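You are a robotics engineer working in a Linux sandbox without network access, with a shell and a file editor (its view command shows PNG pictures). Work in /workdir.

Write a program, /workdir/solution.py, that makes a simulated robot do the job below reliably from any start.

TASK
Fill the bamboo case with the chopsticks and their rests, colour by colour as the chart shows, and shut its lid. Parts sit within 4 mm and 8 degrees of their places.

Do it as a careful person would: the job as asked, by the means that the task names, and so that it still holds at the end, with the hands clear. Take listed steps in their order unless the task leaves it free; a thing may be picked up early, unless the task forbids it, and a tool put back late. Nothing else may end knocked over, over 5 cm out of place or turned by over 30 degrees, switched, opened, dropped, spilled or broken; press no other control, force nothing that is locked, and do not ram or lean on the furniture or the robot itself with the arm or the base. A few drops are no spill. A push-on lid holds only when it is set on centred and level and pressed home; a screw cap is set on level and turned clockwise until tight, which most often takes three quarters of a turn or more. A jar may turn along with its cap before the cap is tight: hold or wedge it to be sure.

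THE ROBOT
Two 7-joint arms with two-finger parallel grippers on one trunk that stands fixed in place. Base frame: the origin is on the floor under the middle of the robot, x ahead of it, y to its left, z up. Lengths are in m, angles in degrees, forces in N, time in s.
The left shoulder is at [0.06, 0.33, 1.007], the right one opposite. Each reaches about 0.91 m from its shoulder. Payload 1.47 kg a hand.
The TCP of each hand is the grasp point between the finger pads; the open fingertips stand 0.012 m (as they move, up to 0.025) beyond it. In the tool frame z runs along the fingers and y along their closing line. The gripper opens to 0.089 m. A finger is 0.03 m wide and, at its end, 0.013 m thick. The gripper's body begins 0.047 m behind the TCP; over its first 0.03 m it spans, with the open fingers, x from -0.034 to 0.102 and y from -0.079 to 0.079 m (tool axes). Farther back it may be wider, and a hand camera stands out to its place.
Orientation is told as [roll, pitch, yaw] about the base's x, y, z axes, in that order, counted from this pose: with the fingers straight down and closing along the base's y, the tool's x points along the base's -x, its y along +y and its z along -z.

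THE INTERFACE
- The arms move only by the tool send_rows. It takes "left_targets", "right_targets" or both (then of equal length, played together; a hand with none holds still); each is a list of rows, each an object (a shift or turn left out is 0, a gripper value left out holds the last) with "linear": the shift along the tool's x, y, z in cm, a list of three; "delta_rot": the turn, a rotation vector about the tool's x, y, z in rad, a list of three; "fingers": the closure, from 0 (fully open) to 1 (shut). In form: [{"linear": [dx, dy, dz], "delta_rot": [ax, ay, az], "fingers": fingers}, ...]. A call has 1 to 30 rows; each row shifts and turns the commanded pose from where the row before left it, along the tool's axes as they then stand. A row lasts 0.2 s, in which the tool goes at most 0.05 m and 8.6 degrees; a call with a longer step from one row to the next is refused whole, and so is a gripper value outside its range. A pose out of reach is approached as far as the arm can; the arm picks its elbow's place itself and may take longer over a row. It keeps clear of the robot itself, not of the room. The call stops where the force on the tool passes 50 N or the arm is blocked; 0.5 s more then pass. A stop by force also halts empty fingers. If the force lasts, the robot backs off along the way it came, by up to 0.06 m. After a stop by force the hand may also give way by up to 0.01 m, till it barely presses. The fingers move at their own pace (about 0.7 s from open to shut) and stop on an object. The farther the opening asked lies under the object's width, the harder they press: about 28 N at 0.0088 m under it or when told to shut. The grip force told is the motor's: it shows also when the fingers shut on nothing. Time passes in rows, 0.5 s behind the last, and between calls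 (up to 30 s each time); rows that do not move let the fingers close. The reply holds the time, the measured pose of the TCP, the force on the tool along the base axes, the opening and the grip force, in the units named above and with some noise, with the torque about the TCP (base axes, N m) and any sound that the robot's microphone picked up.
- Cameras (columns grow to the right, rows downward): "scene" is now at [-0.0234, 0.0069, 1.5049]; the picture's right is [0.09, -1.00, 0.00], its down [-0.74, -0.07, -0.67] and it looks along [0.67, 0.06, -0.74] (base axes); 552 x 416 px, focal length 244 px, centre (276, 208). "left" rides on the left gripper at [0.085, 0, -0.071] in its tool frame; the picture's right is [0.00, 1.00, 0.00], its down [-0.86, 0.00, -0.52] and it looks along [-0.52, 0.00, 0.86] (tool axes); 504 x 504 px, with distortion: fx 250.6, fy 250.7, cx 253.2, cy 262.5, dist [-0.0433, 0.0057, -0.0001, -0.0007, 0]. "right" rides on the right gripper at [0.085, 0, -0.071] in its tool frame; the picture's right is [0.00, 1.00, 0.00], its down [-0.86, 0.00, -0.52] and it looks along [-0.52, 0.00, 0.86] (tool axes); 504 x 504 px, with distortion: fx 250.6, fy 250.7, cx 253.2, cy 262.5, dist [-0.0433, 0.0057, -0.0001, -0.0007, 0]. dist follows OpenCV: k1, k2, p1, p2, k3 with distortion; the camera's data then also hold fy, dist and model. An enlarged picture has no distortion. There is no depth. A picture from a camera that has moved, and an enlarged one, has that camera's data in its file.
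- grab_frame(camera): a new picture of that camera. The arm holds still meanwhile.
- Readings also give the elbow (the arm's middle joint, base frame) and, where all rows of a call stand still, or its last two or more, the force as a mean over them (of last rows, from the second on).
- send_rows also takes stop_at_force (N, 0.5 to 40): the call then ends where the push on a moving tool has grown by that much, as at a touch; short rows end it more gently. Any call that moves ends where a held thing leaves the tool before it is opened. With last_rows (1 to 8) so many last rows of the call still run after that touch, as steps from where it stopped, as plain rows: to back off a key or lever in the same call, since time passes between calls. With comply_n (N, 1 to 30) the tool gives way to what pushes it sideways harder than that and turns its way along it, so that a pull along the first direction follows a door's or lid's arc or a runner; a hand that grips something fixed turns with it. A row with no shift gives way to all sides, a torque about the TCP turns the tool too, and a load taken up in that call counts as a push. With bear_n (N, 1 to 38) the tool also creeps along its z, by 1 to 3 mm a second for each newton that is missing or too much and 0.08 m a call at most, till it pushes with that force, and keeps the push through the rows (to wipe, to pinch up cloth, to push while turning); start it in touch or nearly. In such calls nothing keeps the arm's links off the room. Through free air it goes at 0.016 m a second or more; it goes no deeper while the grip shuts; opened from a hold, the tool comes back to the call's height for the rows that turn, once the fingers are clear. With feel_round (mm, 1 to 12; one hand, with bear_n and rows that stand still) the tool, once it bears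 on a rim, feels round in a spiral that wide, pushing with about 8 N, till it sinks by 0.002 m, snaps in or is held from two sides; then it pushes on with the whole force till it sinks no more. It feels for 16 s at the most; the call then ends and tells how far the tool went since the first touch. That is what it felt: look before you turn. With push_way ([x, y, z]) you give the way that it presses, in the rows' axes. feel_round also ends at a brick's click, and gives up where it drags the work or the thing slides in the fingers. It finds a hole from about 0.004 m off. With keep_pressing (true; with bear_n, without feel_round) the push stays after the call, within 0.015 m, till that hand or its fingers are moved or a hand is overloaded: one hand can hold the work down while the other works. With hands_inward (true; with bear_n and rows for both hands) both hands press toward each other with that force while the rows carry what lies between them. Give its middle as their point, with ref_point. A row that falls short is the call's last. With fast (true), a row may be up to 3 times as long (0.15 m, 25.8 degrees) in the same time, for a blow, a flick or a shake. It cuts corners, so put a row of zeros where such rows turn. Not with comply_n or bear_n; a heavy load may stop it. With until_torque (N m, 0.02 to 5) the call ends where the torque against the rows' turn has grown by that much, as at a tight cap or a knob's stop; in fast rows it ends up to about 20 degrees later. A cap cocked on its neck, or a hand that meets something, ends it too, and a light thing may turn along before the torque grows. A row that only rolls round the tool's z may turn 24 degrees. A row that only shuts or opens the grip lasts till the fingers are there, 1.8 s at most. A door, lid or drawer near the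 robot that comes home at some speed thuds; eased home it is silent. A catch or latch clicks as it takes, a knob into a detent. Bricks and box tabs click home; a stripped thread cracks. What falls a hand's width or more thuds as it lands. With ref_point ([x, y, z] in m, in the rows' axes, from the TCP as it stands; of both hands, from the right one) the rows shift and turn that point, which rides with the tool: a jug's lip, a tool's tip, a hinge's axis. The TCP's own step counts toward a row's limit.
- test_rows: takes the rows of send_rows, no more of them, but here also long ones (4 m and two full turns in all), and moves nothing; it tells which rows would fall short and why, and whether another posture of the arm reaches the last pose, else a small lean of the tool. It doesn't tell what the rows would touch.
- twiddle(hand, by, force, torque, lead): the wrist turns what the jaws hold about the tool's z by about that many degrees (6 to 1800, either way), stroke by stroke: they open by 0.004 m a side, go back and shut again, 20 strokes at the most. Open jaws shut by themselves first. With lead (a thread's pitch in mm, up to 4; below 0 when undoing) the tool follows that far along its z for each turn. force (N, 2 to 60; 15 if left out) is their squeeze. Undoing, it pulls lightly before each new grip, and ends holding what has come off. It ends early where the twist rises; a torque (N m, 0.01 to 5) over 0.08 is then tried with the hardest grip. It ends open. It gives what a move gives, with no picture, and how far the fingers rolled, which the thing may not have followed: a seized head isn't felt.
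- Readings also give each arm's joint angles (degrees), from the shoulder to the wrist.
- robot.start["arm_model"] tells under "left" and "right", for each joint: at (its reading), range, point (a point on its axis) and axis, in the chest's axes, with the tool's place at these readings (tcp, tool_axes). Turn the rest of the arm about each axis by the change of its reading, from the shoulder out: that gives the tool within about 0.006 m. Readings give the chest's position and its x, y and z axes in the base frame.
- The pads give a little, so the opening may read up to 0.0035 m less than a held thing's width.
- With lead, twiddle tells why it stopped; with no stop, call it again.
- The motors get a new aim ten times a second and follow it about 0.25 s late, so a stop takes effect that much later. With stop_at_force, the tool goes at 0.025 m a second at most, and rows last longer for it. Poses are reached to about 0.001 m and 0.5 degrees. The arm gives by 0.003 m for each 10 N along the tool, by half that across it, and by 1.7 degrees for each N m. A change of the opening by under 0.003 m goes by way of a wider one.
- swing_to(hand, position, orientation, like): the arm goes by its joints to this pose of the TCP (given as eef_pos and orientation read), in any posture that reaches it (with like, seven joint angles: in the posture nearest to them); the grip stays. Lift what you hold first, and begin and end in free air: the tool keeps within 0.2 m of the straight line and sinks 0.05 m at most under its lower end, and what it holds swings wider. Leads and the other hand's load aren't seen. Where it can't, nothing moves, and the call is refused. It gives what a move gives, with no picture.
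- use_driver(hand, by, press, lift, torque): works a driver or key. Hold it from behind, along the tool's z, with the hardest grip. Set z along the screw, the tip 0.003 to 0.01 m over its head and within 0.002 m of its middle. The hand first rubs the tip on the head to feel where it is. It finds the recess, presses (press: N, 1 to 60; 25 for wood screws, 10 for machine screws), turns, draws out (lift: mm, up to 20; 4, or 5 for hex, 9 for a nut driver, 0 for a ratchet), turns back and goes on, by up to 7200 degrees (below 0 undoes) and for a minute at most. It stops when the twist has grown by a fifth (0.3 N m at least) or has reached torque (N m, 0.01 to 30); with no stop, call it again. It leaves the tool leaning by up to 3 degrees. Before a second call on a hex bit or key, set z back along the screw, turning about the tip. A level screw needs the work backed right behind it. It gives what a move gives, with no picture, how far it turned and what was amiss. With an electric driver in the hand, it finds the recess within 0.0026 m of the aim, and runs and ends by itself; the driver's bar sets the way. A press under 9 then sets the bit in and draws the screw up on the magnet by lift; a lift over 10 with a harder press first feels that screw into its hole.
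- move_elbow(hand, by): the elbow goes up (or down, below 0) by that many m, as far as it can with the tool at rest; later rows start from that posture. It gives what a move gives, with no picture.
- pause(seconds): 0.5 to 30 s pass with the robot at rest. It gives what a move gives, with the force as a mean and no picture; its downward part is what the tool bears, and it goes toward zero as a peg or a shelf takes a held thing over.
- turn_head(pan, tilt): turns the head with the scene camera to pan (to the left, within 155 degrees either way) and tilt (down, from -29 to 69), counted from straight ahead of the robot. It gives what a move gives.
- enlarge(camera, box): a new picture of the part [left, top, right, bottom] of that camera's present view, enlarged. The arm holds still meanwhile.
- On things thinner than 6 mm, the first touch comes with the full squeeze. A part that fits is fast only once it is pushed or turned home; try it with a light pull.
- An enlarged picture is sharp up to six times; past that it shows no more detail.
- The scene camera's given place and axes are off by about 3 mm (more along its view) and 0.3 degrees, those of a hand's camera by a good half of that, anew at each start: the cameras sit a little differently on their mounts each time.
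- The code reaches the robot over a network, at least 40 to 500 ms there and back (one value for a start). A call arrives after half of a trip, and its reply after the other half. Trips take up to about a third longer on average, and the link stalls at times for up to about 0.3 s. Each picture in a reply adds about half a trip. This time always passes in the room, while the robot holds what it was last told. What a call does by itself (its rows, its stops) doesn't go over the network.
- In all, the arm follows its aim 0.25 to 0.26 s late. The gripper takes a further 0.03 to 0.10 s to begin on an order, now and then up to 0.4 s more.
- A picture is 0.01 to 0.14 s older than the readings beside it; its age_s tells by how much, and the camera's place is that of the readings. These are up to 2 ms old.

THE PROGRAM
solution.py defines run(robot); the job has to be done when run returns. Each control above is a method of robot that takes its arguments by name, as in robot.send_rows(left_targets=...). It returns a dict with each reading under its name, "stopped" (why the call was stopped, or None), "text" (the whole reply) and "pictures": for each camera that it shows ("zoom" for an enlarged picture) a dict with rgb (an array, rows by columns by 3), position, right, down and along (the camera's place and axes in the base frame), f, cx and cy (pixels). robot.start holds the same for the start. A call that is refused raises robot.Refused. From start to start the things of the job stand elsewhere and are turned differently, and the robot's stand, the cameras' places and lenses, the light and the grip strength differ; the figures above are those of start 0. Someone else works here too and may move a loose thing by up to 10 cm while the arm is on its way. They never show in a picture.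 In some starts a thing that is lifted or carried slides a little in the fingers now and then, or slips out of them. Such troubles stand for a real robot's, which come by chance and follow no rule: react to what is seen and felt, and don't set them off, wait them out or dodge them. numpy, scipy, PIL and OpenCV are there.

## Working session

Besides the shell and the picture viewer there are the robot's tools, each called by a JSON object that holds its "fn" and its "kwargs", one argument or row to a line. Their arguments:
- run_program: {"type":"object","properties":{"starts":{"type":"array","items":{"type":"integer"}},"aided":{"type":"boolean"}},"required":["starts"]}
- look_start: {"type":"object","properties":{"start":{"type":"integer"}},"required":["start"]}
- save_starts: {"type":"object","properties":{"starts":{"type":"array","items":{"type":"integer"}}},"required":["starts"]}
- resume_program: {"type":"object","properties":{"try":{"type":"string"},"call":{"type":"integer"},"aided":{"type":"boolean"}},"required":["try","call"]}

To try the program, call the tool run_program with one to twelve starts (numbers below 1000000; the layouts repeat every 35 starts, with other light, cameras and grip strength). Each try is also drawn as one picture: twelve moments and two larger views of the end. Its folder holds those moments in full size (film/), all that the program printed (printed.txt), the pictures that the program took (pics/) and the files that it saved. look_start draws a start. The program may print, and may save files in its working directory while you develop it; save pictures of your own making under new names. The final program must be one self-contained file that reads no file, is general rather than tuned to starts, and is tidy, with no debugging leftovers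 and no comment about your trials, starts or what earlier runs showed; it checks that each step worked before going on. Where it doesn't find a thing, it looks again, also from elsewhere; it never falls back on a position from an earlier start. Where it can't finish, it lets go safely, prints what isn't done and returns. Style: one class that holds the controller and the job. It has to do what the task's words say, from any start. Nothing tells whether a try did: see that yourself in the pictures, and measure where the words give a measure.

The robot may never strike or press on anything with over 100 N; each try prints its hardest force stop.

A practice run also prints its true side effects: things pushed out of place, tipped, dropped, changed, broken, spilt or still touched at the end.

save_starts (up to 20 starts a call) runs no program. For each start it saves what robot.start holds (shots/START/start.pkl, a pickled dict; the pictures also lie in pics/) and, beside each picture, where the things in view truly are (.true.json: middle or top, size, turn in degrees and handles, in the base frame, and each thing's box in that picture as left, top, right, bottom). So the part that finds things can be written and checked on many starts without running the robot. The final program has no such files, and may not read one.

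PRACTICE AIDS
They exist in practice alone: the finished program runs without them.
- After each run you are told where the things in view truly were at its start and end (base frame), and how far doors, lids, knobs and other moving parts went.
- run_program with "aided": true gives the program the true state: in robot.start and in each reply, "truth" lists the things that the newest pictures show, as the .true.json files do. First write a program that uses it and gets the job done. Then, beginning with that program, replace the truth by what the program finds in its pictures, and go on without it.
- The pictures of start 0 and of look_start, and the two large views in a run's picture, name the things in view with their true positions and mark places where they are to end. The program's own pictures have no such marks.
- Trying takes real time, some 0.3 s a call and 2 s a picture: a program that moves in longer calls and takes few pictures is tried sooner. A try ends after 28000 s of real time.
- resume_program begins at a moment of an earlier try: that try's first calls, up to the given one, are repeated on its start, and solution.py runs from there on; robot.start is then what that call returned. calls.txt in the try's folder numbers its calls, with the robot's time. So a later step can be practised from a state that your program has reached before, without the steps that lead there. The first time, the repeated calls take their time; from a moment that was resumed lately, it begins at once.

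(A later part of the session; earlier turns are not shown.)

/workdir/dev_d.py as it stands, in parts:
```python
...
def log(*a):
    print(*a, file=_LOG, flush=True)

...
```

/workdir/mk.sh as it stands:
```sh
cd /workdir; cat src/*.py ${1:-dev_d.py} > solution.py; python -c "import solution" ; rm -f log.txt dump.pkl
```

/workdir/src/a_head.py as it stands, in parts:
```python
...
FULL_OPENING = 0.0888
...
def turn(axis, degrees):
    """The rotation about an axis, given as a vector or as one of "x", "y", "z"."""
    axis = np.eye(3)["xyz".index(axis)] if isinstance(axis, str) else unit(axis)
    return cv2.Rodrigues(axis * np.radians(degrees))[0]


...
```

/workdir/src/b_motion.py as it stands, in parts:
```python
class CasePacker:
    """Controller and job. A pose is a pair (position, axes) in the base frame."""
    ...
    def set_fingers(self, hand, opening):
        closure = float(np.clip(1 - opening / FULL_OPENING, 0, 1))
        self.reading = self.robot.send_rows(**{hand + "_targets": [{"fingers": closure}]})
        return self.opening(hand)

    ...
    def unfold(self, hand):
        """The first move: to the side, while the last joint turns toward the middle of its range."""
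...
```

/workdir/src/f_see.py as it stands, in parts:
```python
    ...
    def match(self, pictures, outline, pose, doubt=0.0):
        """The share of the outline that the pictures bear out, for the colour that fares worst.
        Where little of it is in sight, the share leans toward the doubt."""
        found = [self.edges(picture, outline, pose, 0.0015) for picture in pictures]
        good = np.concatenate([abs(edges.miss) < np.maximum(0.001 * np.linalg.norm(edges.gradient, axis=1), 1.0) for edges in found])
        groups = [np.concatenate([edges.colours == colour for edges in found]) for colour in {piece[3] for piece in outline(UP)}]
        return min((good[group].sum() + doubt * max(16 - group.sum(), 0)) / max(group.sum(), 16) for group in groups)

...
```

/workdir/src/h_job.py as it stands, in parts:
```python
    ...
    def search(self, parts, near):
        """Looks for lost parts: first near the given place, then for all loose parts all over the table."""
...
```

View /workdir/runs/019_start1076/film.png

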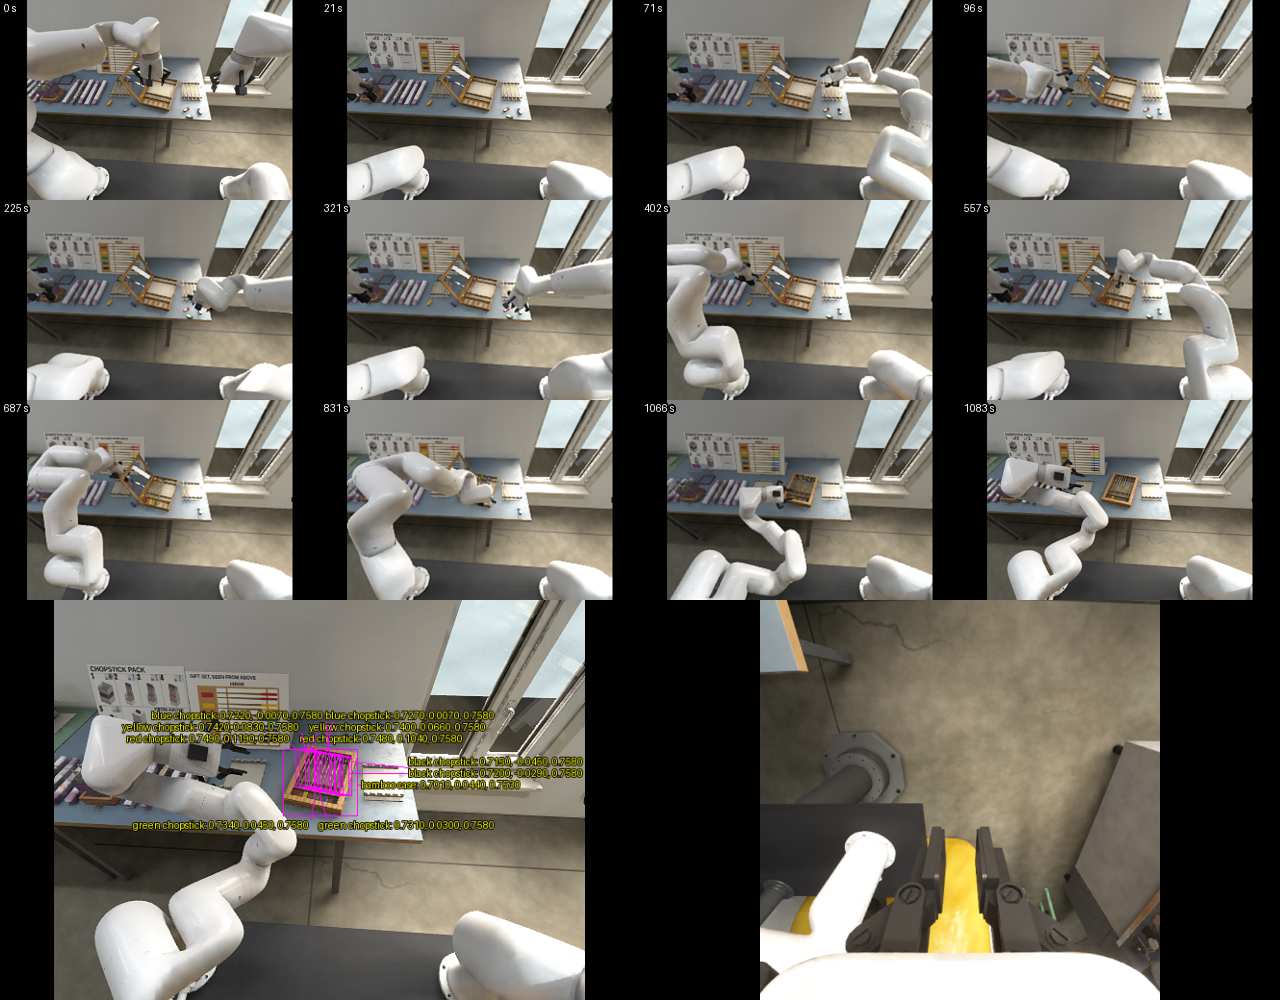

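```bash
cd /workdir && for s in 1068 1069 1076; do grep -v "#\|guess\|parked\|swung" runs/019_start$s/log.txt | grep -B4 -A3 "held thing left" | grep -v "lifted\|creep\|MOVE" | cut -c1-165; done | head -30; echo; grep -v "#\|guess\|parked\|swung\|case\|lifted" runs/019_start1050/log.txt | sed -n '/^red rest/,/^yellow chop/p' | cut -c1-165
```

```text
blue chopstick -0.030 left cost 1.2 (180, 0.0) pitch 10 rolls -10 0 direct clock 500.0 748 droop 0.000
    examine blue chopstick 0.97 0.97 0 [0.3 0.4 0.2] [ 0.   0.3 -0.3] TRUE-est [ 0.6 -0.4  0.2] yaw 0.0 tilt 0 z [0.754, 0.761]
    gripped 0.0056 of 0.0060 [-2.0, 0.0, 5.9]
blue chopstick -0.030 left cost 1.2 (180, 0.025) pitch -10 rolls -10 0 direct clock 525.6 774 droop 0.001
    examine blue chopstick 0.93 0.93 0 [0.3 0.1 0.1] [0.  0.2 0.2] TRUE-est [ 1.3 -0.5  0.1] yaw -0.2 tilt 0 z [0.754, 0.761]
red chopstick 0.084 left cost 2.2 (0, 0.0) pitch 10 rolls -10 21 direct clock 99.5 263 droop 0.000
    examine red chopstick 1.00 1.00 0 [-0.7 -0.6  1.1] [-0.   0.6 -0.1] TRUE-est [ 0.9 -0.3 -0.1] yaw -0.2 tilt 0 z [0.754, 0.761]
    gripped 0.0036 of 0.0060 [-1.1, -0.8, 5.3]
red chopstick 0.084 left cost 2.3 (0, -0.025) pitch 10 rolls -10 14 direct clock 146.8 304 droop 0.020
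    examine red chopstick 1.00 1.00 0 [0.6 0.5 0.2] [ 0.  -0.3  0.1] TRUE-est [ 1.2 -0.8 -0.3] yaw -0.3 tilt 0 z [0.754, 0.761]
yellow chopstick 0.030 left cost 3.7 (180, -0.025) pitch 10 rolls -10 28 direct clock 387.4 707 droop 0.005
    examine yellow chopstick 1.00 1.00 0 [-0.3  0.3  1.9] [-0.   0.6 -0.2] TRUE-est [ 1.2 -0.3 -0.5] yaw -0.1 tilt 0 z [0.754, 0.761]
    gripped 0.0034 of 0.0054 [-1.7, 1.1, 5.0]
yellow chopstick 0.030 left cost 3.1 (180, 0.0) pitch 10 rolls -10 28 direct clock 414.5 734 droop 0.002
    examine yellow chopstick 0.98 0.97 0 [0.6 0.5 0.4] [ 0.  -0.1  0.1] TRUE-est [ 1.7 -0.8 -0.9] yaw -0.2 tilt 0 z [0.754, 0.761]
--
green chopstick -0.008 left cost 3.1 (180, 0.0) pitch 10 rolls 0 21 direct clock 558.7 900 droop 0.006
    examine green chopstick 0.97 0.97 0 [-0.3 -0.4  1.2] [ 0.   0.3 -0. ] TRUE-est [ 1.2 -0.2 -0.5] yaw 0.0 tilt 0 z [0.754, 0.761]
    gripped 0.0058 of 0.0060 [-0.5, 0.0, -0.5]
green chopstick -0.008 left cost 3.4 (180, -0.025) pitch 10 rolls 0 28 direct clock 586.7 924 droop 0.003
    examine green chopstick 0.95 0.96 0 [-0.6 -0.1 -0.3] [0.  0.  0.4] TRUE-est [ 0.8 -0.1 -0.2] yaw -0.3 tilt 0 z [0.754, 0.761]

red rest 0.076 left cost 6.9 (180, 0.0) pitch 10 rolls 0 8 direct clock 205.4 317 droop 0.012
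    examine red rest 1.00 1.00 0 [ 1.  -0.9 -0.1] [-0.  -0.  -0.1] TRUE-est [-0.6  0.1 -0.3] yaw 0.0 tilt 0 z [0.74, 0.757]
    creep [-0.5  0.3  0.2] [1.4, 0.5, -0.1] False
    gripped 0.0001 of 0.0160 [0.2, -0.2, -0.8]
red rest 0.076 left cost 6.9 (0, 0.0) pitch 10 rolls 0 8 direct clock 224.2 339 droop 0.042
    examine red rest 0.06 0.12 0 [ 4.3 -0.  -0.2] [ 0.  -0.   1.3] TRUE-est [63.2  4.7 -0.1] yaw -0.3 tilt 0 z [0.74, 0.757]
red rest 0.076 left cost 9.5 (180, 0.0) pitch -10 rolls 0 -8 direct clock 242.3 359 droop 0.003
    examine red rest 0.96 1.00 0 [ 0.2  0.1 -0.1] [ 0.  -0.   0.3] TRUE-est [-0.4  1.2 -0. ] yaw 0.4 tilt 0 z [0.74, 0.757]
    creep [-0.6  0.4  0.1] [-0.2, 0.0, 0.6] False
    gripped 0.0160 of 0.0160 [0.1, 0.0, -0.2]
    creep [-0.   0.7  1. ] [0.6, -0.5, -0.1] False
    examine red rest 0.99 1.00 0 [ 1.4 -1.  -0.4] [0.  0.  1.9] TRUE-est [-0.9  0.  -0.1] yaw -1.1 tilt 0 z [0.745, 0.762]
  SEATED
yellow chopstick 0.046 right cost 1.3 (0, 0.025) pitch 0 rolls 0 21 direct clock 273.8 412 droop 0.002
```

```bash
cd /workdir && python - <<'E'
import re,glob,numpy as np
np.set_printoptions(suppress=True,precision=1,linewidth=200)
def vs(l): return [np.array([float(x) for x in m.replace(',',' ').split()]) for m in re.findall(r'\[([-\d., e+]+)\]',l)]
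rows=[]
for f in sorted(glob.glob('runs/019_start*/log.txt')):
    L=[l.rstrip() for l in open(f) if not l.startswith('      ')]
    for i,l in enumerate(L):
        if re.match(r'(red|yellow|green|blue|black) ',l): cur=l
        if l.startswith('    gripped') and 'chopstick' in cur and 'TRUE' in L[i-2]:
            w=l.split(); c=vs(L[i-1]); e=vs(L[i-2]); m=re.search(r'pitch (-?\d+) rolls (-?\d+)',cur)
            rows.append((f[14:18],cur.split()[3],int(m[1]),int(m[2]),1000*(float(w[1])-float(w[3])),vs(l)[0][2],c[0],c[1][2],L[i-1].split()[-1],e[2],'LOST' if 'held thing' in L[i+1] else ''))
for r in rows:
    if r[-1] or r[5]>2 or abs(r[4])>0.7 or r[8]=='True': print(*[('%.1f'%x if isinstance(x,float) else x) for x in r])
from collections import Counter
print(Counter((r[2],r[3]) for r in rows))
E
```

```text
1058 left 10 -10 -0.1 3.2 [0.2 0.5 0.8] 0.0 False [0.2 0.  0.5] 
1068 left 10 -10 -0.4 5.9 [ 0.7 -0.4 -1.4] 0.2 False [ 0.6 -0.4  0.2] LOST
1069 left 10 -10 -2.4 5.3 [-0.7  0.5 -0.2] 0.5 False [ 0.9 -0.3 -0.1] LOST
1069 left 0 -20 0.7 -0.2 [-0.2 -0.8  0.2] -0.5 False [-0.6  0.3 -1.1] 
1076 left 10 -10 -2.0 5.0 [0.7 0.1 0.1] 0.0 False [ 1.2 -0.3 -0.5] LOST
1076 left 10 -10 -6.0 4.9 [-0.   0.1  1.4] 0.7 False [ 1.7 -0.8 -0.9] 
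1076 left 10 0 -0.2 -0.5 [-0.1  0.8  0.6] -0.2 False [ 1.2 -0.2 -0.5] LOST
1076 left 10 -20 -6.0 5.0 [0.3 0.7 1.1] 0.2 False [ 1.  -0.6 -0.8] 
1076 left 10 -20 -6.6 7.5 [-0.8 -0.7 -0.3] 0.7 False [ 1.1 -0.7 -0.6] 
Counter({(0, 0): 30, (10, 0): 20, (0, -10): 12, (10, -10): 9, (-10, 0): 5, (0, -27): 3, (0, -20): 3, (-10, 10): 2, (10, -20): 2, (0, 10): 1, (-10, -10): 1})
```

```bash
cd /workdir && cat > dev_e.py <<'E'


import time
T0=time.time()
def log(*a): pass
def sound(r): return []
def run(robot):
    j=CasePacker(robot)
    j.unfold('left')
    p,R=j.aim['left']
    def show(path,step=0.04,deg=8):
        t=time.time(); r=robot.test_rows(left_targets=j.rows(j.aim['left'],path,step,deg)[:30])
        print('%.1f'%(time.time()-t),{k:v for k,v in r.items() if k not in('pictures',) and not k.startswith(('left_','right_','chest','truth'))})
    show([(p+[0.2,-0.2,0],R)])
    show([(p+[0.9,0,0],R)])
    show([(p,turn('z',170)@R),(p,turn('z',340)@R)],1,50)
    show([(p+[-0.2,-0.5,0],R)])
    j.set_fingers('left',0.04)
    r=robot.send_rows(left_targets=[{"fingers":1-0.041/FULL_OPENING,"linear":[0.01,0,0]}]); print(r['left_grip_width'])
    r=robot.pause(seconds=2); print(r['left_grip_width'])
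E
sh mk.sh dev_e.py
```

```text
(no output)
```

{"fn": "run_program", "kwargs": {
  "starts": [0],
  "aided": true
}}

```text
start 0: the program ran to its end; ended at 11 s after 8 calls; force stops 0; side effects: none; picture: runs/020_start0/film.png
truly, at the start (base frame, m): bamboo case middle [0.703, 0.061, 0.753], turned -87.0 degrees; red chopstick rest middle [0.557, -0.047, 0.748], turned -106.0 degrees; red chopstick middle [0.75, 0.383, 0.758], turned 0.0 degrees; red chopstick middle [0.75, -0.185, 0.758], turned 180.0 degrees; yellow chopstick rest middle [0.555, 0.436, 0.748], turned -54.0 degrees; yellow chopstick middle [0.75, 0.327, 0.758], turned 0.0 degrees; yellow chopstick middle [0.75, -0.241, 0.758], turned 180.0 degrees; green chopstick rest middle [0.593, -0.237, 0.748], turned 13.0 degrees; green chopstick middle [0.75, 0.411, 0.758], turned 0.0 degrees; green chopstick middle [0.75, -0.213, 0.758], turned 180.0 degrees; blue chopstick rest middle [0.57, 0.343, 0.748], turned 65.0 degrees; blue chopstick middle [0.75, 0.299, 0.758], turned 0.0 degrees; blue chopstick middle [0.75, -0.157, 0.758], turned 180.0 degrees; black chopstick rest middle [0.538, -0.154, 0.748], turned 107.0 degrees; black chopstick middle [0.75, 0.355, 0.758], turned 0.0 degrees; black chopstick middle [0.75, -0.129, 0.758], turned 180.0 degrees
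truly, at the end (base frame, m): bamboo case middle [0.703, 0.061, 0.753], turned -87.0 degrees; red chopstick rest middle [0.557, -0.047, 0.748], turned -106.0 degrees; red chopstick middle [0.75, 0.383, 0.758], turned 0.0 degrees; red chopstick middle [0.75, -0.185, 0.758], turned 180.0 degrees; yellow chopstick rest middle [0.555, 0.436, 0.748], turned -54.0 degrees; yellow chopstick middle [0.75, 0.327, 0.758], turned 0.0 degrees; yellow chopstick middle [0.75, -0.241, 0.758], turned 180.0 degrees; green chopstick rest middle [0.593, -0.237, 0.748], turned 13.0 degrees; green chopstick middle [0.75, 0.411, 0.758], turned 0.0 degrees; green chopstick middle [0.75, -0.213, 0.758], turned 180.0 degrees; blue chopstick rest middle [0.57, 0.343, 0.748], turned 65.0 degrees; blue chopstick middle [0.75, 0.299, 0.758], turned 0.0 degrees; blue chopstick middle [0.75, -0.157, 0.758], turned 180.0 degrees; black chopstick rest middle [0.538, -0.154, 0.748], turned 107.0 degrees; black chopstick middle [0.75, 0.355, 0.758], turned 0.0 degrees; black chopstick middle [0.75, -0.129, 0.758], turned 180.0 degrees
0.8 {'stopped': None, 'text': 'every row is in reach', 'every row is in reach': ''}
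0.8 {'stopped': None, 'text': 'left hand would fall short: row 9, 10, 11, 12, 13, 14, 15, 16, 17, 18, 19, 20, 21, 22, 23 (row 9: the arm is stretched; short by 0.004 m and 0.0 degrees; no clear posture reaches the last pose from here)', 'left hand would fall short': 'row 9, 10, 11, 12, 13, 14, 15, 16, 17, 18, 19, 20, 21, 22, 23 (row 9: the arm is stretched; short by 0.004 m and 0.0 degrees; no clear posture reaches the last pose from here)'}
1.3 {'stopped': None, 'text': 'left hand would fall short: row 7, 8 (row 7: joint 1, 7 at its end (1 is at the shoulder); short by 0.001 m and 7.0 degrees; another posture of the arm reaches the last pose)', 'left hand would fall short': 'row 7, 8 (row 7: joint 1, 7 at its end (1 is at the shoulder); short by 0.001 m and 7.0 degrees; another posture of the arm reaches the last pose)'}
0.2 {'stopped': None, 'text': 'every row is in reach', 'every row is in reach': ''}
0.04
0.04
```

```bash
cd /workdir; ls; wc -l src/*.py; cat ed.py; cat mk.sh; cat dev_d.py
```

```text
dev_a.py
dev_b.py
dev_c.py
dev_d.py
dev_e.py
dev_head.py
ed.py
fit28.pkl
lib0.py
m.png
m2.png
meas.py
meas2.py
meas3.py
meas4.py
mk.sh
mm.py
mont.py
o1.txt
o2.txt
off_lid.py
offline.py
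pics
rect.py
replay.py
runs
shots
sm.py
solution.py
src
src_017
st.py
start0
t1.py
t10.py
t11.py
t2.py
t3.py
t4.py
t5.py
t6.py
t7.py
t8.py
t9.py
t_blk.py
t_cal.py
t_case.py
t_chart.py
t_col.py
t_div.py
t_ex.py
t_gap.py
t_hov.py
t_p.py
t_part.py
t_plan.py
t_res.py
t_spot.py
t_sv.py
t_y.py
tab.py
tr.py
  123 src/a_head.py
  350 src/b_motion.py
  170 src/c_plan.py
  178 src/d_act.py
   87 src/e_lid.py
  235 src/f_see.py
  167 src/g_find.py
  237 src/h_job.py
 1547 total
def sub(f,a,b):
    f='/workdir/src/'+[x for x in __import__('os').listdir('/workdir/src') if x.startswith(f)][0]
    s=open(f).read(); assert s.count(a)==1,(f,a,s.count(a)); open(f,'w').write(s.replace(a,b))
def cut(f,start,end,new):
    f='/workdir/src/'+[x for x in __import__('os').listdir('/workdir/src') if x.startswith(f)][0]
    s=open(f).read(); assert s.count(start)==1,(f,start); i=s.index(start); k=s.index(end,i+1) if end else len(s)
    open(f,'w').write(s[:i]+new+s[k:])
cd /workdir; cat src/*.py ${1:-dev_d.py} > solution.py; python -c "import solution" ; rm -f log.txt dump.pkl


import time, traceback, pickle
_DUMP = open('dump.pkl', 'wb')
T0 = time.time()
_LOG = open('log.txt', 'w')
def log(*a):
    print(*a, file=_LOG, flush=True)

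def sound(r):
    return [l for l in r['text'].split('\n') if 'heard' in l.lower()]

class Dev(CasePacker):
    things = []
    count = 0
    def snap(self, camera):
        r = self.robot.grab_frame(camera=camera)
        t = r.get('truth') or []
        self.things = t['things'] if isinstance(t, dict) else t
        p = self.picture(camera, r["pictures"][camera])
        pickle.dump(dict(n=self.count, camera=camera, eye=p.eye, hand=p.hand, case=self.case, table=self.table, mounts=dict(self.mounts), lid=self.lid_angle,
                         parts=[(q.kind, q.colour, q.pose, q.roll, q.in_hand if self.held.get(camera) is q else None) for q in self.parts], things=self.things), _DUMP); _DUMP.flush()
        log('      #%d' % self.count); self.count += 1
        return p
    def err(self, part, pose):
        name = part.colour + (' chopstick' if part.kind == 'chopstick' else ' chopstick rest')
        c = [t for t in self.things if t['name'] == name]
        if not c: return ''
        t = min(c, key=lambda t: np.linalg.norm(np.array(t['centre']) - pose[0]))
        y = np.degrees(np.arctan2(pose[1][1, 0], pose[1][0, 0]))
        return 'TRUE-est %s yaw %.1f tilt %s z %s' % (np.round(1000 * (np.array(t['centre']) - pose[0]) @ level_axes(pose[1][:, 0]), 1), (t['yaw'] - y + 90) % 180 - 90, t['tilt'], t['foot_top_z'])

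def run(robot):
    np.set_printoptions(suppress=True, linewidth=250)
    try:
        Dev(robot).do_job()
    except Exception:
        log(traceback.format_exc())
    log('END %.0f' % (time.time() - T0))
```

```bash
cd /workdir; cat src/a_head.py src/b_motion.py
```

```text
"""Packs a bamboo gift case with chopsticks and rests as its chart shows, and shuts the lid."""
from collections import Counter
from contextlib import suppress
from functools import partial, reduce
from itertools import islice, product
from types import SimpleNamespace as Record

import cv2
import numpy as np
from scipy.sparse.csgraph import dijkstra
from scipy.spatial.distance import cdist
from scipy.spatial.transform import Rotation

MM = 0.001
UP = np.array([0.0, 0.0, 1.0])
FINGERS_DOWN = np.diag([-1.0, 1.0, -1.0])
HANDS = {"left": 1, "right": -1}
COLOURS = ("red", "yellow", "green", "blue", "black")

# The arm and its gripper.
UPPER_ARM, FOREARM, FOREARM_KINK = 0.2977, 0.3512, np.radians(12.7)
WRIST_BACK, WRIST_OFFSET = 0.2468, 0.076
FULL_OPENING = 0.0888
HAND_CAMERA = np.array([0.085, 0.0, -0.071])
MOUNT_LEEWAY = (0.003,) * 3 + (0.005,) * 3
HAND_BOXES = MM * np.array([        # x, y, z ranges in tool axes: housing, plug, camera, flange
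    [-34, 34, -54, 54, -155, -46], [-56, -30, -20, 20, -120, -78],
    [30, 110, -17, 17, -125, -62], [-42, 42, -50, 50, -230, -150]])

# The case, in its own axes: u from the pockets to the coloured ends, v toward the hinge, z up.
HALF_U, HALF_V, WALL, RIM, FLOOR = 0.153, 0.107, 0.006, 0.0268, 0.0055
DIVIDER_U, DIVIDER_TOP, RAILS_U, TEETH_TOP = -0.0844, 0.0248, (-0.042, 0.108), 0.024
POCKET_U, POCKET_HALF, POCKET_TOP = -0.1168, (0.0233, 0.00925), 0.0095
ROW_PITCH, PAIR_HALF, STICK_U, STICK_Z = 0.038, 0.008, 0.0328, 0.018
HINGE_V, HINGE_Z, LID_LENGTH, LID_THICK, LID_FRAME = 0.1076, 0.0276, 0.213, 0.006, 0.02
LID_OPEN, LID_SHUT = 120.0, 2.0
CASE_BOX = np.array([[-HALF_U, -HALF_V, -1.0], [HALF_U, HALF_V, 1.0]])
CASE_BOXES = np.array(
    [[u - 0.003, u + 0.003, -HALF_V, HALF_V, 0, top] for u, top in (
        (0.003 - HALF_U, RIM), (HALF_U - 0.003, RIM), (DIVIDER_U, DIVIDER_TOP), (RAILS_U[0], TEETH_TOP), (RAILS_U[1], TEETH_TOP))]
    + [[-HALF_U, HALF_U, v - 0.003, v + 0.003, 0, RIM] for v in (0.003 - HALF_V, HALF_V - 0.003)]
    + [[u - 0.0035, u + 0.0035, -HALF_V, HALF_V, 0, POCKET_TOP] for u in (POCKET_U - 0.0268, POCKET_U + 0.0268)]
    + [[-HALF_U, DIVIDER_U, v - 0.00975, v + 0.00975, 0, POCKET_TOP] for v in ROW_PITCH * np.arange(-2.5, 3)])
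LID_BOX = np.array([[-HALF_U, HALF_U, -LID_LENGTH, 0, 0, LID_THICK]])

# The parts. A chopstick's x runs toward its coloured end, a rest's z toward its saddle.
STICK_HALF, BAND_START, BUTT_RADIUS, POINT_RADIUS = 0.1125, 0.0525, 0.0036, 0.0017
REST_HALF, SADDLE = np.array([0.022, 0.008, 0.0085]), 0.004
RACK_RAIL, CHART_MIDDLE = 0.074, 0.115

# The ways of working.
LID_REACH, WEDGE, SLIDE, STICK_DIP = 0.009, 52.0, 0.038, 0.0278
POCKET_TRIES = MM * np.array([(0, 0, 0), (1.7, 0, 0), (-1.7, 0, 0), (0, 1.3, 0), (0, -1.3, 0), (3.4, 0, 0), (-3.4, 0, 0), (0, 0, 0)])

# Patterns as seen from above: a colour, a stroke (x, y to x, y in mm) that has it, and strokes beside it that don't.
CASE_PATTERN = [("wood", (-140, -104, 140, -104), (-140, -140, 140, -140), (-10, -70, 80, -70)),
                ("wood", (-10, 104, 80, 104), (-10, 65, 80, 65)), ("wood", (150, -95, 150, 95), (190, -95, 190, 95)),
                ("wood", (108, -80, 108, 80), (70, -80, 70, 80)), ("wood", (-42, -80, -42, 80), (0, -80, 0, 80)),
                ("wood", (-84, -80, -84, 80), (0, -80, 0, 80)), ("wood", (-150, -95, -150, 95), (-190, -95, -190, 95))]
STICK_PATTERN = [(None, (58, 0, 106, 0), (58, 8, 106, 8), (58, -8, 106, -8)), (None, (96, 0, 108, 0), (120, 0, 130, 0)),
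                 (None, (56, 0, 68, 0), (32, 0, 44, 0)), ("wood", (-100, 0, 45, 0), (-100, 8, 45, 8), (-100, -8, 45, -8))]
REST_PATTERN = [(None, (-17, side * 4, 17, side * 4), (-17, side * 18, 17, side * 18)) for side in (-1, 1)]
REST_PATTERN += [(None, (end * 15, -4, end * 15, 4), (end * 33, -4, end * 33, 4)) for end in (-1, 1)]
COARSE, FINE = (0.02, 0.012, 0.008), (0.005, 0.003, 0.002, 0.001, 0.001)


def unit(v):
    v = np.asarray(v, float)
    return v / (np.linalg.norm(v, axis=-1, keepdims=True) + 1e-12)


def turn(axis, degrees):
    """The rotation about an axis, given as a vector or as one of "x", "y", "z"."""
    axis = np.eye(3)["xyz".index(axis)] if isinstance(axis, str) else unit(axis)
    return cv2.Rodrigues(axis * np.radians(degrees))[0]


def rotvec(R):
    return Rotation.from_matrix(R).as_rotvec()


def angle_between(A, B):
    return np.degrees(np.arccos(np.clip((np.trace(A.T @ B) - 1) / 2, -1, 1)))


def level_axes(direction):
    """Axes with x along the direction and z as nearly upward as that allows."""
    x = unit(direction)
    y = unit(np.cross(UP, x))
    return np.stack([x, y, np.cross(x, y)], 1)


def line(a, b, step):
    a, b = np.asarray(a, float), np.asarray(b, float)
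    return np.linspace(a, b, int(np.linalg.norm(b - a) / step) + 2)


def stick_radius(x):
    return np.interp(x, [-STICK_HALF, BAND_START], [POINT_RADIUS, BUTT_RADIUS])


def fingertip(opening):
    """How far the fingertips stand beyond the TCP: they swing on 55 mm links."""
    return np.sqrt(0.055 ** 2 - (opening / 2 - 0.009) ** 2) - 0.0298


def box_distance(points, low, high):
    d = np.maximum(low - points, points - high)
    return np.linalg.norm(np.maximum(d, 0), axis=-1) + np.minimum(d.max(-1), 0)


def crosses(points, eye, boxes):
    """Whether a box stands between each point and the eye."""
    way = (eye - points)[:, None] + 1e-12
    a, b = (boxes[:, ::2] - points[:, None]) / way, (boxes[:, 1::2] - points[:, None]) / way
    enter, leave = np.minimum(a, b).max(2), np.maximum(a, b).min(2)
    return (leave > np.maximum(enter, 0) + 0.001).any(1)


def segment_distance(points, a, b):
    t = np.clip((points - a) @ (b - a) / ((b - a) @ (b - a) + 1e-12), 0, 1)
    return np.linalg.norm(points - a - t[..., None] * (b - a), axis=-1)


class CasePacker:
    """Controller and job. A pose is a pair (position, axes) in the base frame."""

    def __init__(self, robot):
        self.robot = robot
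        self.reading = robot.start
        chest = np.array(robot.start["chest position"])
        self.shoulder = {h: chest + robot.start["arm_model"][h]["point"][0] for h in HANDS}
        self.aim = {h: self.pose(h) for h in HANDS}
        self.held = dict.fromkeys(HANDS)
        self.easy_joints = {}
        self.mounts = {camera: np.zeros(6) for camera in ("scene", *HANDS)}
        self.table = None
        self.case = None
        self.lid_angle = LID_OPEN
        self.home = None
        self.far_edge = None
        self.fixtures = []
        self.vacated = []
        self.racked = []
        self.slots = []
        self.parts = [Record(number=number, kind=kind, colour=colour, pose=None, roll=0, in_hand=None, mirages=[], failures=Counter())
                      for number, (kind, colour) in enumerate(product(("chopstick", "chopstick", "rest"), COLOURS))]

    # ------------------------------------------------------------------ moving the arms

    def pose(self, hand):
        turned = Rotation.from_euler("xyz", self.reading[hand + "_orientation"], degrees=True)
        return np.array(self.reading[hand + "_eef_pos"]), turned.as_matrix() @ FINGERS_DOWN

    def opening(self, hand):
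        return self.reading[hand + "_grip_width"]

    @staticmethod
    def rows(start, path, step, degrees):
        """Rows that lead from the start through the poses of the path."""
        rows = []
        p, R = start
        for q, S in path:
            spin = rotvec(R.T @ S)
            count = int(max(np.linalg.norm(q - p) / step, np.degrees(np.linalg.norm(spin)) / degrees)) + 1
            for _ in range(count):
                rows.append({"linear": (100 * R.T @ (q - p) / count).tolist(), "delta_rot": (spin / count).tolist()})
                R = R @ cv2.Rodrigues(spin / count)[0]
            p, R = q, S
        return rows

    def move(self, hand, path, step=0.04, opening=None, touch=None):
        """Follows the path. Tells whether the hand came to its end."""
        rows = self.rows(self.aim[hand], path, step, 8.0) + [{"linear": [0.0, 0.0, 0.0]}]
        if opening is not None:
            rows[0]["fingers"] = float(np.clip(1 - opening / FULL_OPENING, 0, 1))
        options = {"stop_at_force": touch} if touch else {}
        for first in range(0, len(rows), 30):
            self.reading = self.robot.send_rows(**{hand + "_targets": rows[first:first + 30]}, **options)
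            if self.reading["stopped"]:
                break
        (p, R), (q, S) = self.pose(hand), path[-1]
        miss = np.linalg.norm(p - q)
        arrived = not self.reading["stopped"] and miss < 0.01 and angle_between(R, S) < 2.5
        if not arrived and not touch: log('    MOVE FAILED', hand, self.reading['stopped'], np.round(1000 * (p - q), 1), '%.1f' % angle_between(R, S), self.reading[hand + '_joint angles'], self.reading[hand + '_contact_force'])
        if sound(self.reading): log('    SOUND', sound(self.reading))
        trust = 0.5 if arrived and miss < 0.0015 else 1.0
        self.aim[hand] = q + trust * (p - q), S @ cv2.Rodrigues(trust * rotvec(S.T @ R))[0]
        return arrived

    def creep(self, hand, goal, way, touch, stages=(0.028, 0.012)):
        """Nears the goal along a line, in stages, till it touches. Gives the way still to go."""
        p, R = goal
        if all(self.move(hand, [(p + distance * way, R)], step=0.012) for distance in stages):
            self.move(hand, [goal], step=0.003, touch=touch)
        log('    creep', np.round(1000 * (self.pose(hand)[0] - p), 1), self.reading[hand + '_contact_force'], bool(self.reading['stopped']))
        return (self.pose(hand)[0] - p) @ way

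    def glide(self, hand, shift, step=0.01, touch=None):
        p, R = self.aim[hand]
        return self.move(hand, [(p + shift, R)], step=step, touch=touch)

    def set_fingers(self, hand, opening):
        closure = float(np.clip(1 - opening / FULL_OPENING, 0, 1))
        self.reading = self.robot.send_rows(**{hand + "_targets": [{"fingers": closure}]})
        return self.opening(hand)

    # ------------------------------------------------------------------ what the arms can do

    def posture(self, hand, pose, reserve=1):
        """Wrist and elbow of the arm with its elbow up, and the strain (0 is easy) of that posture.
        None where the joints can't do it, or have less left than the reserve that plans keep."""
        p, R = pose
        shoulder, z = self.shoulder[hand], R[:, 2]
        crown = p - WRIST_BACK * z
        forearm = crown - shoulder
        for i in range(3):
            inward = -unit(forearm - (forearm @ z) * z)
            wrist = crown + WRIST_OFFSET * inward
            span = np.linalg.norm(wrist - shoulder)
            if i == 0:
                stretch = span
                if stretch > 0.643 - 0.005 * reserve or stretch < 0.2:
                    return None
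            along = (wrist - shoulder) / span
            above = unit(UP - along[2] * along)
            x = min((span ** 2 + UPPER_ARM ** 2 - FOREARM ** 2) / (2 * span), UPPER_ARM)
            rise = np.sqrt(UPPER_ARM ** 2 - x ** 2)
            slope = np.arctan2(rise, span - x) + FOREARM_KINK
            forearm = np.cos(slope) * along - np.sin(slope) * above
        bend = np.degrees(np.arccos(np.clip(forearm @ z, -1, 1)))
        twist = np.degrees(np.arccos(np.clip(inward @ R[:, 0], -1, 1)))
        if bend < 15 + 3 * reserve or twist < 19 + 3 * reserve or inward @ (crown - shoulder) > 0:
            return None
        strain = max(0, stretch - 0.61) / 0.03 + max(0, 50 - twist) / 25 + max(0, 30 - bend) / 12
        return Record(crown=crown, wrist=wrist, elbow=shoulder + x * along + rise * above, strain=strain)

    def heading(self, hand, pose):
        """The tool's lean (a rotation vector) and its yaw, unwrapped so that the last joint can follow."""
        p, R = pose
        axis = np.cross(-UP, R[:, 2])
        lean = unit(axis) * np.arctan2(np.linalg.norm(axis), -R[2, 2])
        x = cv2.Rodrigues(-lean)[0] @ R[:, 0]
        reach = p - WRIST_BACK * R[:, 2] - self.shoulder[hand]
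        bearing = np.degrees(np.arctan2(reach[1], reach[0]))
        return lean, bearing + (np.degrees(np.arctan2(-x[1], -x[0])) - bearing) % 360

    def blend(self, hand, a, b):
        """Poses from a to b, turning the way that keeps the last joint off its ends."""
        (lean_a, yaw_a), (lean_b, yaw_b) = self.heading(hand, a), self.heading(hand, b)
        turning = abs(yaw_b - yaw_a) + np.degrees(np.linalg.norm(lean_b - lean_a))
        count = int(max(np.linalg.norm(b[0] - a[0]) / 0.03, turning / 7.5)) + 1
        return [(a[0] + t * (b[0] - a[0]),
                 cv2.Rodrigues(lean_a + t * (lean_b - lean_a))[0] @ turn("z", yaw_a + t * (yaw_b - yaw_a)) @ FINGERS_DOWN)
                for t in np.arange(1, count + 1) / count]

    # ------------------------------------------------------------------ what stands in the way

    def from_case(self, points):
        p, R = self.case
        return p + np.asarray(points, float) @ R.T

    def to_case(self, points):
        p, R = self.case
        return (np.asarray(points, float) - p) @ R

    def in_case(self, point):
        return box_distance(self.to_case(point), *CASE_BOX) < 0

    @staticmethod
    def lid_point(u, radius, depth, degrees):
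        """A point of the lid in the case's axes; depth counts from its inner face outward."""
        c, s = np.cos(np.radians(degrees)), np.sin(np.radians(degrees))
        return np.stack(np.broadcast_arrays(u, HINGE_V - radius * c + depth * s, HINGE_Z + radius * s + depth * c), -1)

    @staticmethod
    def balls(points, radius):
        points = np.asarray(points).reshape(-1, 3)
        return np.column_stack([points, np.broadcast_to(radius, len(points))])

    def part_balls(self, part, pose=None):
        p, R = pose or part.pose
        if part.kind == "chopstick":
            x = np.linspace(-STICK_HALF + 0.002, STICK_HALF - 0.002, 56)
            return self.balls(p + x[:, None] * R[:, 0], stick_radius(x))
        grid = np.array(list(product(np.linspace(-1, 1, 9), (-1, 0, 1), (-1, 0, 1))))
        return self.balls(p + (grid * (REST_HALF - 0.002)) @ R.T, 0.002)

    def lid_balls(self, degrees, step=0.008):
        r = LID_THICK / 2
        u, radius = np.meshgrid(line([r - HALF_U], [HALF_U - r], step), line([r], [LID_LENGTH - r], step))
        return self.balls(self.from_case(self.lid_point(u, radius, r, degrees)), r)

    def obstacles(self, without=None, lid=True):
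        """Everything known on the table, as balls (x, y, z, radius)."""
        r = 0.001
        bars = [(side * (HALF_U - WALL / 2), RIM) for side in (-1, 1)]
        bars += [(DIVIDER_U, DIVIDER_TOP)] + [(u, TEETH_TOP) for u in RAILS_U]
        edges = [line((u + e, -HALF_V, top - r), (u + e, HALF_V, top - r), 0.004) for u, top in bars for e in (-0.002, 0.002)]
        edges += [line((-HALF_U, side * v, RIM - r), (HALF_U, side * v, RIM - r), 0.004)
                  for side in (-1, 1) for v in (HALF_V - r, HALF_V - WALL + r)]
        balls = [self.balls(self.from_case(np.vstack(edges)), r)] + self.fixtures
        balls += [self.part_balls(part) for part in self.parts if part is not without and part.pose]
        return np.vstack(balls + ([self.lid_balls(self.lid_angle)] if lid else []))

    def ground(self, points):
        """The height of the table, or of the case's floor, under the points."""
        u, v, _ = self.to_case(points).T
        inside = (abs(u) < HALF_U) & (abs(v) < HALF_V)
        return self.table + np.where(inside, np.where(u < DIVIDER_U, POCKET_TOP, FLOOR), 0.0)

    @staticmethod
    def finger_distance(local, opening):
        """Distances of points, given in tool axes, from the two fingers."""
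        tip = fingertip(opening)
        folded = np.column_stack([abs(local[:, :2]), local[:, 2]])
        thickness = 0.010 + np.clip(0.25 * (tip - local[:, 2]), 0, 0.0033)
        high = np.column_stack(np.broadcast_arrays(0.0155, opening / 2 + thickness, tip))
        return box_distance(folded, np.array([-1, opening / 2, -0.05]), high)

    def headroom(self, pose, opening):
        """How high the fingertips stand over the ground."""
        p, R = pose
        corners = p + np.array([(x, y * (opening / 2 + 0.010), fingertip(opening)) for x in (-0.0145, 0.0145) for y in (-1, 1)]) @ R.T
        return (corners[:, 2] - self.ground(corners)).min()

    def clearance(self, hand, pose, opening, balls, load=None):
        """The least room round the fingers, the load (a segment in tool axes) and, less a margin, the arm."""
        p, R = pose
        arm = self.posture(hand, pose, reserve=0)
        if arm is None:
            return -1.0
        tip = fingertip(opening)
        room = self.headroom(pose, opening) + 0.001
        boxes = np.vstack([HAND_BOXES, [-0.014, 0.014, -opening / 2 - 0.039, opening / 2 + 0.039, -0.05, tip - 0.038]])
        low, high = boxes[:, ::2], boxes[:, 1::2]
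        room = min(room, p[2] + np.minimum(low * R[2], high * R[2]).sum(1).min() - self.table - 0.012)
        local = (balls[:, :3] - p) @ R
        near = (local[:, 0] ** 2 + local[:, 1] ** 2 < 0.17 ** 2) & (local[:, 2] < 0.1)
        if near.any():
            points, radii = local[near], balls[near, 3]
            room = min(room, (self.finger_distance(points, opening) - radii).min())
            back = points[:, 2] < 0.02
            if back.any():
                room = min(room, (box_distance(points[back, None], low, high).min(1) - radii[back]).min() - 0.005)
            if load is not None:
                room = min(room, (segment_distance(points, load[0], load[1]) - radii).min() - load[2])
        tall = balls[balls[:, 2] > min(arm.crown[2], arm.wrist[2]) - 0.13]
        if len(tall):
            links = ((arm.crown, arm.crown - 0.02 * R[:, 2], 0.062), (arm.crown, arm.wrist, 0.062), (arm.wrist, arm.elbow, 0.07))
            room = min([room] + [(segment_distance(tall[:, :3], a, b) - tall[:, 3]).min() - r - 0.008 for a, b, r in links])
        return min(room, min(arm.crown[2], arm.wrist[2]) - self.table - 0.1)

    def vias(self, hand, poses, wide):
        """Poses round the given ones by which a way might lead: higher, nearer the shoulder and, if wide, aside."""
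        u, v, _ = self.case[1].T
        for p, R in poses:
            home = unit((self.shoulder[hand] - p) * [1, 1, 0])
            shifts = [pull * home for pull in (0.0, 0.07, 0.16)]
            shifts += [0.26 * home] + [size * way for size in (0.04, 0.12) for way in (u, -u, v, -v)] if wide else []
            turns = [R, poses[0][1], poses[-1][1], turn("z", self.heading(hand, (p, R))[1]) @ FINGERS_DOWN]
            for shift, way, rise, S in product(shifts, (UP, -R[:, 2]), (0.0, 0.05, 0.11, 0.19), turns):
                yield p + rise * way + shift, S

    def route(self, hand, start, goal, opening, balls, load=None, wide=False):
        """A short and free path between two poses, or None. A load is kept well over the table."""
        def room(pose):
            return self.clearance(hand, pose, opening, balls, load)

        def free(a, b):
            path = self.blend(hand, a, b)
            return all(room(pose) >= need for pose in path[2::4] + path[::4] + path[1::2])

        need = max(-0.004, min(0.005 if wide else 0.012, room(start) - 0.002, room(goal) - 0.002))
        direct = self.blend(hand, start, goal)
        if free(start, goal):
            return direct
        nodes, least = [start, goal], np.minimum(start[0], goal[0])
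        for via in self.vias(hand, (start, direct[len(direct) // 2], goal), wide):
            fresh = all(np.linalg.norm(via[0] - q) > 0.025 or angle_between(via[1], S) > 10 for q, S in nodes)
            if fresh and via[0][2] >= least[2] - 0.01 and room(via) >= need + 0.003:
                nodes.append(via)
        places = np.array([np.r_[p, 0.1 * lean, 0.001 * yaw] for p, R in nodes for lean, yaw in [self.heading(hand, (p, R))]])
        overhang = (least[0] - places[:, 0]).clip(0) * (load is not None)
        lengths = cdist(places, places)
        lengths += 20 * wide * lengths ** 2 + 0.02 + overhang + overhang[:, None]
        checked = set()
        lengths[0, 1] = lengths[1, 0] = np.inf
        for _ in range(1500):
            before = dijkstra(lengths, indices=1, return_predecessors=True)[1]
            if before[0] < 0:
                break
            chain = [0]
            while chain[-1] != 1:
                chain.append(before[chain[-1]])
            for i, k in zip(chain, chain[1:]):
                if (i, k) not in checked and not free(nodes[i], nodes[k]):
                    lengths[i, k] = lengths[k, i] = np.inf
                    break
                checked.add((i, k))
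            else:
                return [pose for i, k in zip(chain, chain[1:]) for pose in self.blend(hand, nodes[i], nodes[k])]
        return None if wide else self.route(hand, start, goal, opening, balls, load, wide=True)

    def travel(self, hand, goal, opening=None):
        """Takes the hand, with the part that it holds, round the obstacles to the goal."""
        part = self.held[hand]
        for other in HANDS:
            if other != hand and not np.allclose(goal[0], self.parking(hand)[0]):
                self.park(other)
        opening = None if part else opening
        width = max(opening or 0.0, self.opening(hand))
        for _ in range(2):
            path = self.route(hand, self.aim[hand], goal, width, self.obstacles(without=part), part and self.load(part))
            if path is None: log('    NO ROUTE', hand, self.aim[hand][0], goal[0])
            if path is None or self.move(hand, path, opening=opening):
                return path is not None
            if self.reading["stopped"]:
                break
        return False

    def parking(self, hand):
        spot = np.array([0.33, self.shoulder[hand][1] + 0.23 * HANDS[hand], self.shoulder[hand][2] + 0.04])
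        return spot, turn("z", 180.0) @ FINGERS_DOWN

    def droop(self, hand):
        """How much lower the elbow hangs than the plans take it to."""
        arm = self.posture(hand, self.aim[hand], reserve=0)
        return arm.elbow[2] - self.reading[hand + "_elbow"][2] if arm else 0.0

    def park(self, hand):
        """Takes the hand to the side and brings its arm back to the easy posture."""
        p, _ = goal = self.parking(hand)
        if np.linalg.norm(self.aim[hand][0] - p) < 0.02:
            return
        if not self.travel(hand, goal):
            self.move(hand, [self.backed(self.aim[hand], 0.04, 0.06)], touch=15)
            if not self.travel(hand, goal):
                return
        log('    parked', hand, self.reading[hand + '_joint angles'], '%.3f' % self.droop(hand))
        if not self.held[hand] and abs(np.subtract(self.reading[hand + "_joint angles"], self.easy_joints[hand])).max() > 40:
            with suppress(self.robot.Refused):
                self.reading = self.robot.swing_to(hand=hand, position=p.tolist(), orientation=[0.0, 0.0, 180.0], like=self.easy_joints[hand])
                self.aim[hand] = self.pose(hand)
                log('    swung', self.reading[hand + '_joint angles'], '%.3f' % self.droop(hand), self.reading['stopped'])

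    def unfold(self, hand):
        """The first move: to the side, while the last joint turns toward the middle of its range."""
        (p, R), (q, S) = self.aim[hand], self.parking(hand)
        yaw = self.heading(hand, (p, R))[1]
        joint = HANDS[hand] * self.reading[hand + "_joint angles"][6]
        start = yaw + 360 * round((joint + 180 - yaw) / 360)
        path = [(p + min(1.0, 1.5 * t) * (q - p), turn("z", t * (180 - start)) @ R) for t in np.linspace(0.04, 1, 25)]
        self.move(hand, path + [(q, S)])
        if self.droop(hand) > 0.02:
            self.reading = self.robot.move_elbow(hand=hand, by=float(self.droop(hand)))
        self.easy_joints[hand] = list(self.reading[hand + "_joint angles"])
        log('unfolded', hand, self.easy_joints[hand], '%.3f' % self.droop(hand))

    def viewpoints(self, hand, target, distance, leans):
        """Free poses from which the hand's camera looks at the target."""
        balls, poses, (hinge, lid) = self.obstacles(), [], self.lid_pose(self.lid_angle)
        around = target + 0.06 * np.array(list(product((-1, 0, 1), (-1, 0, 1), (0.5,))))
        for (lean, bearing), yaw in product([(0, 0)] + list(product(leans, range(0, 360, 45))), range(0, 360, 30)):
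            sight = turn("z", bearing) @ turn("y", lean) @ turn("z", yaw - bearing) @ FINGERS_DOWN
            R = sight @ turn("y", 21)
            eye = target - distance * sight[:, 2]
            pose = eye - R @ HAND_CAMERA, R
            arm = self.posture(hand, pose)
            if arm and arm.strain < 0.7 and self.clearance(hand, pose, self.opening(hand), balls) > 0.03:
                hidden = crosses((around - hinge) @ lid, (eye - hinge) @ lid, LID_BOX).mean()
                poses.append(Record(pose=pose, eye=eye, yaw=self.heading(hand, pose)[1], lean=lean, hidden=hidden))
        return [spot for spot in poses if spot.hidden < min(other.hidden for other in poses) + 0.25]
```

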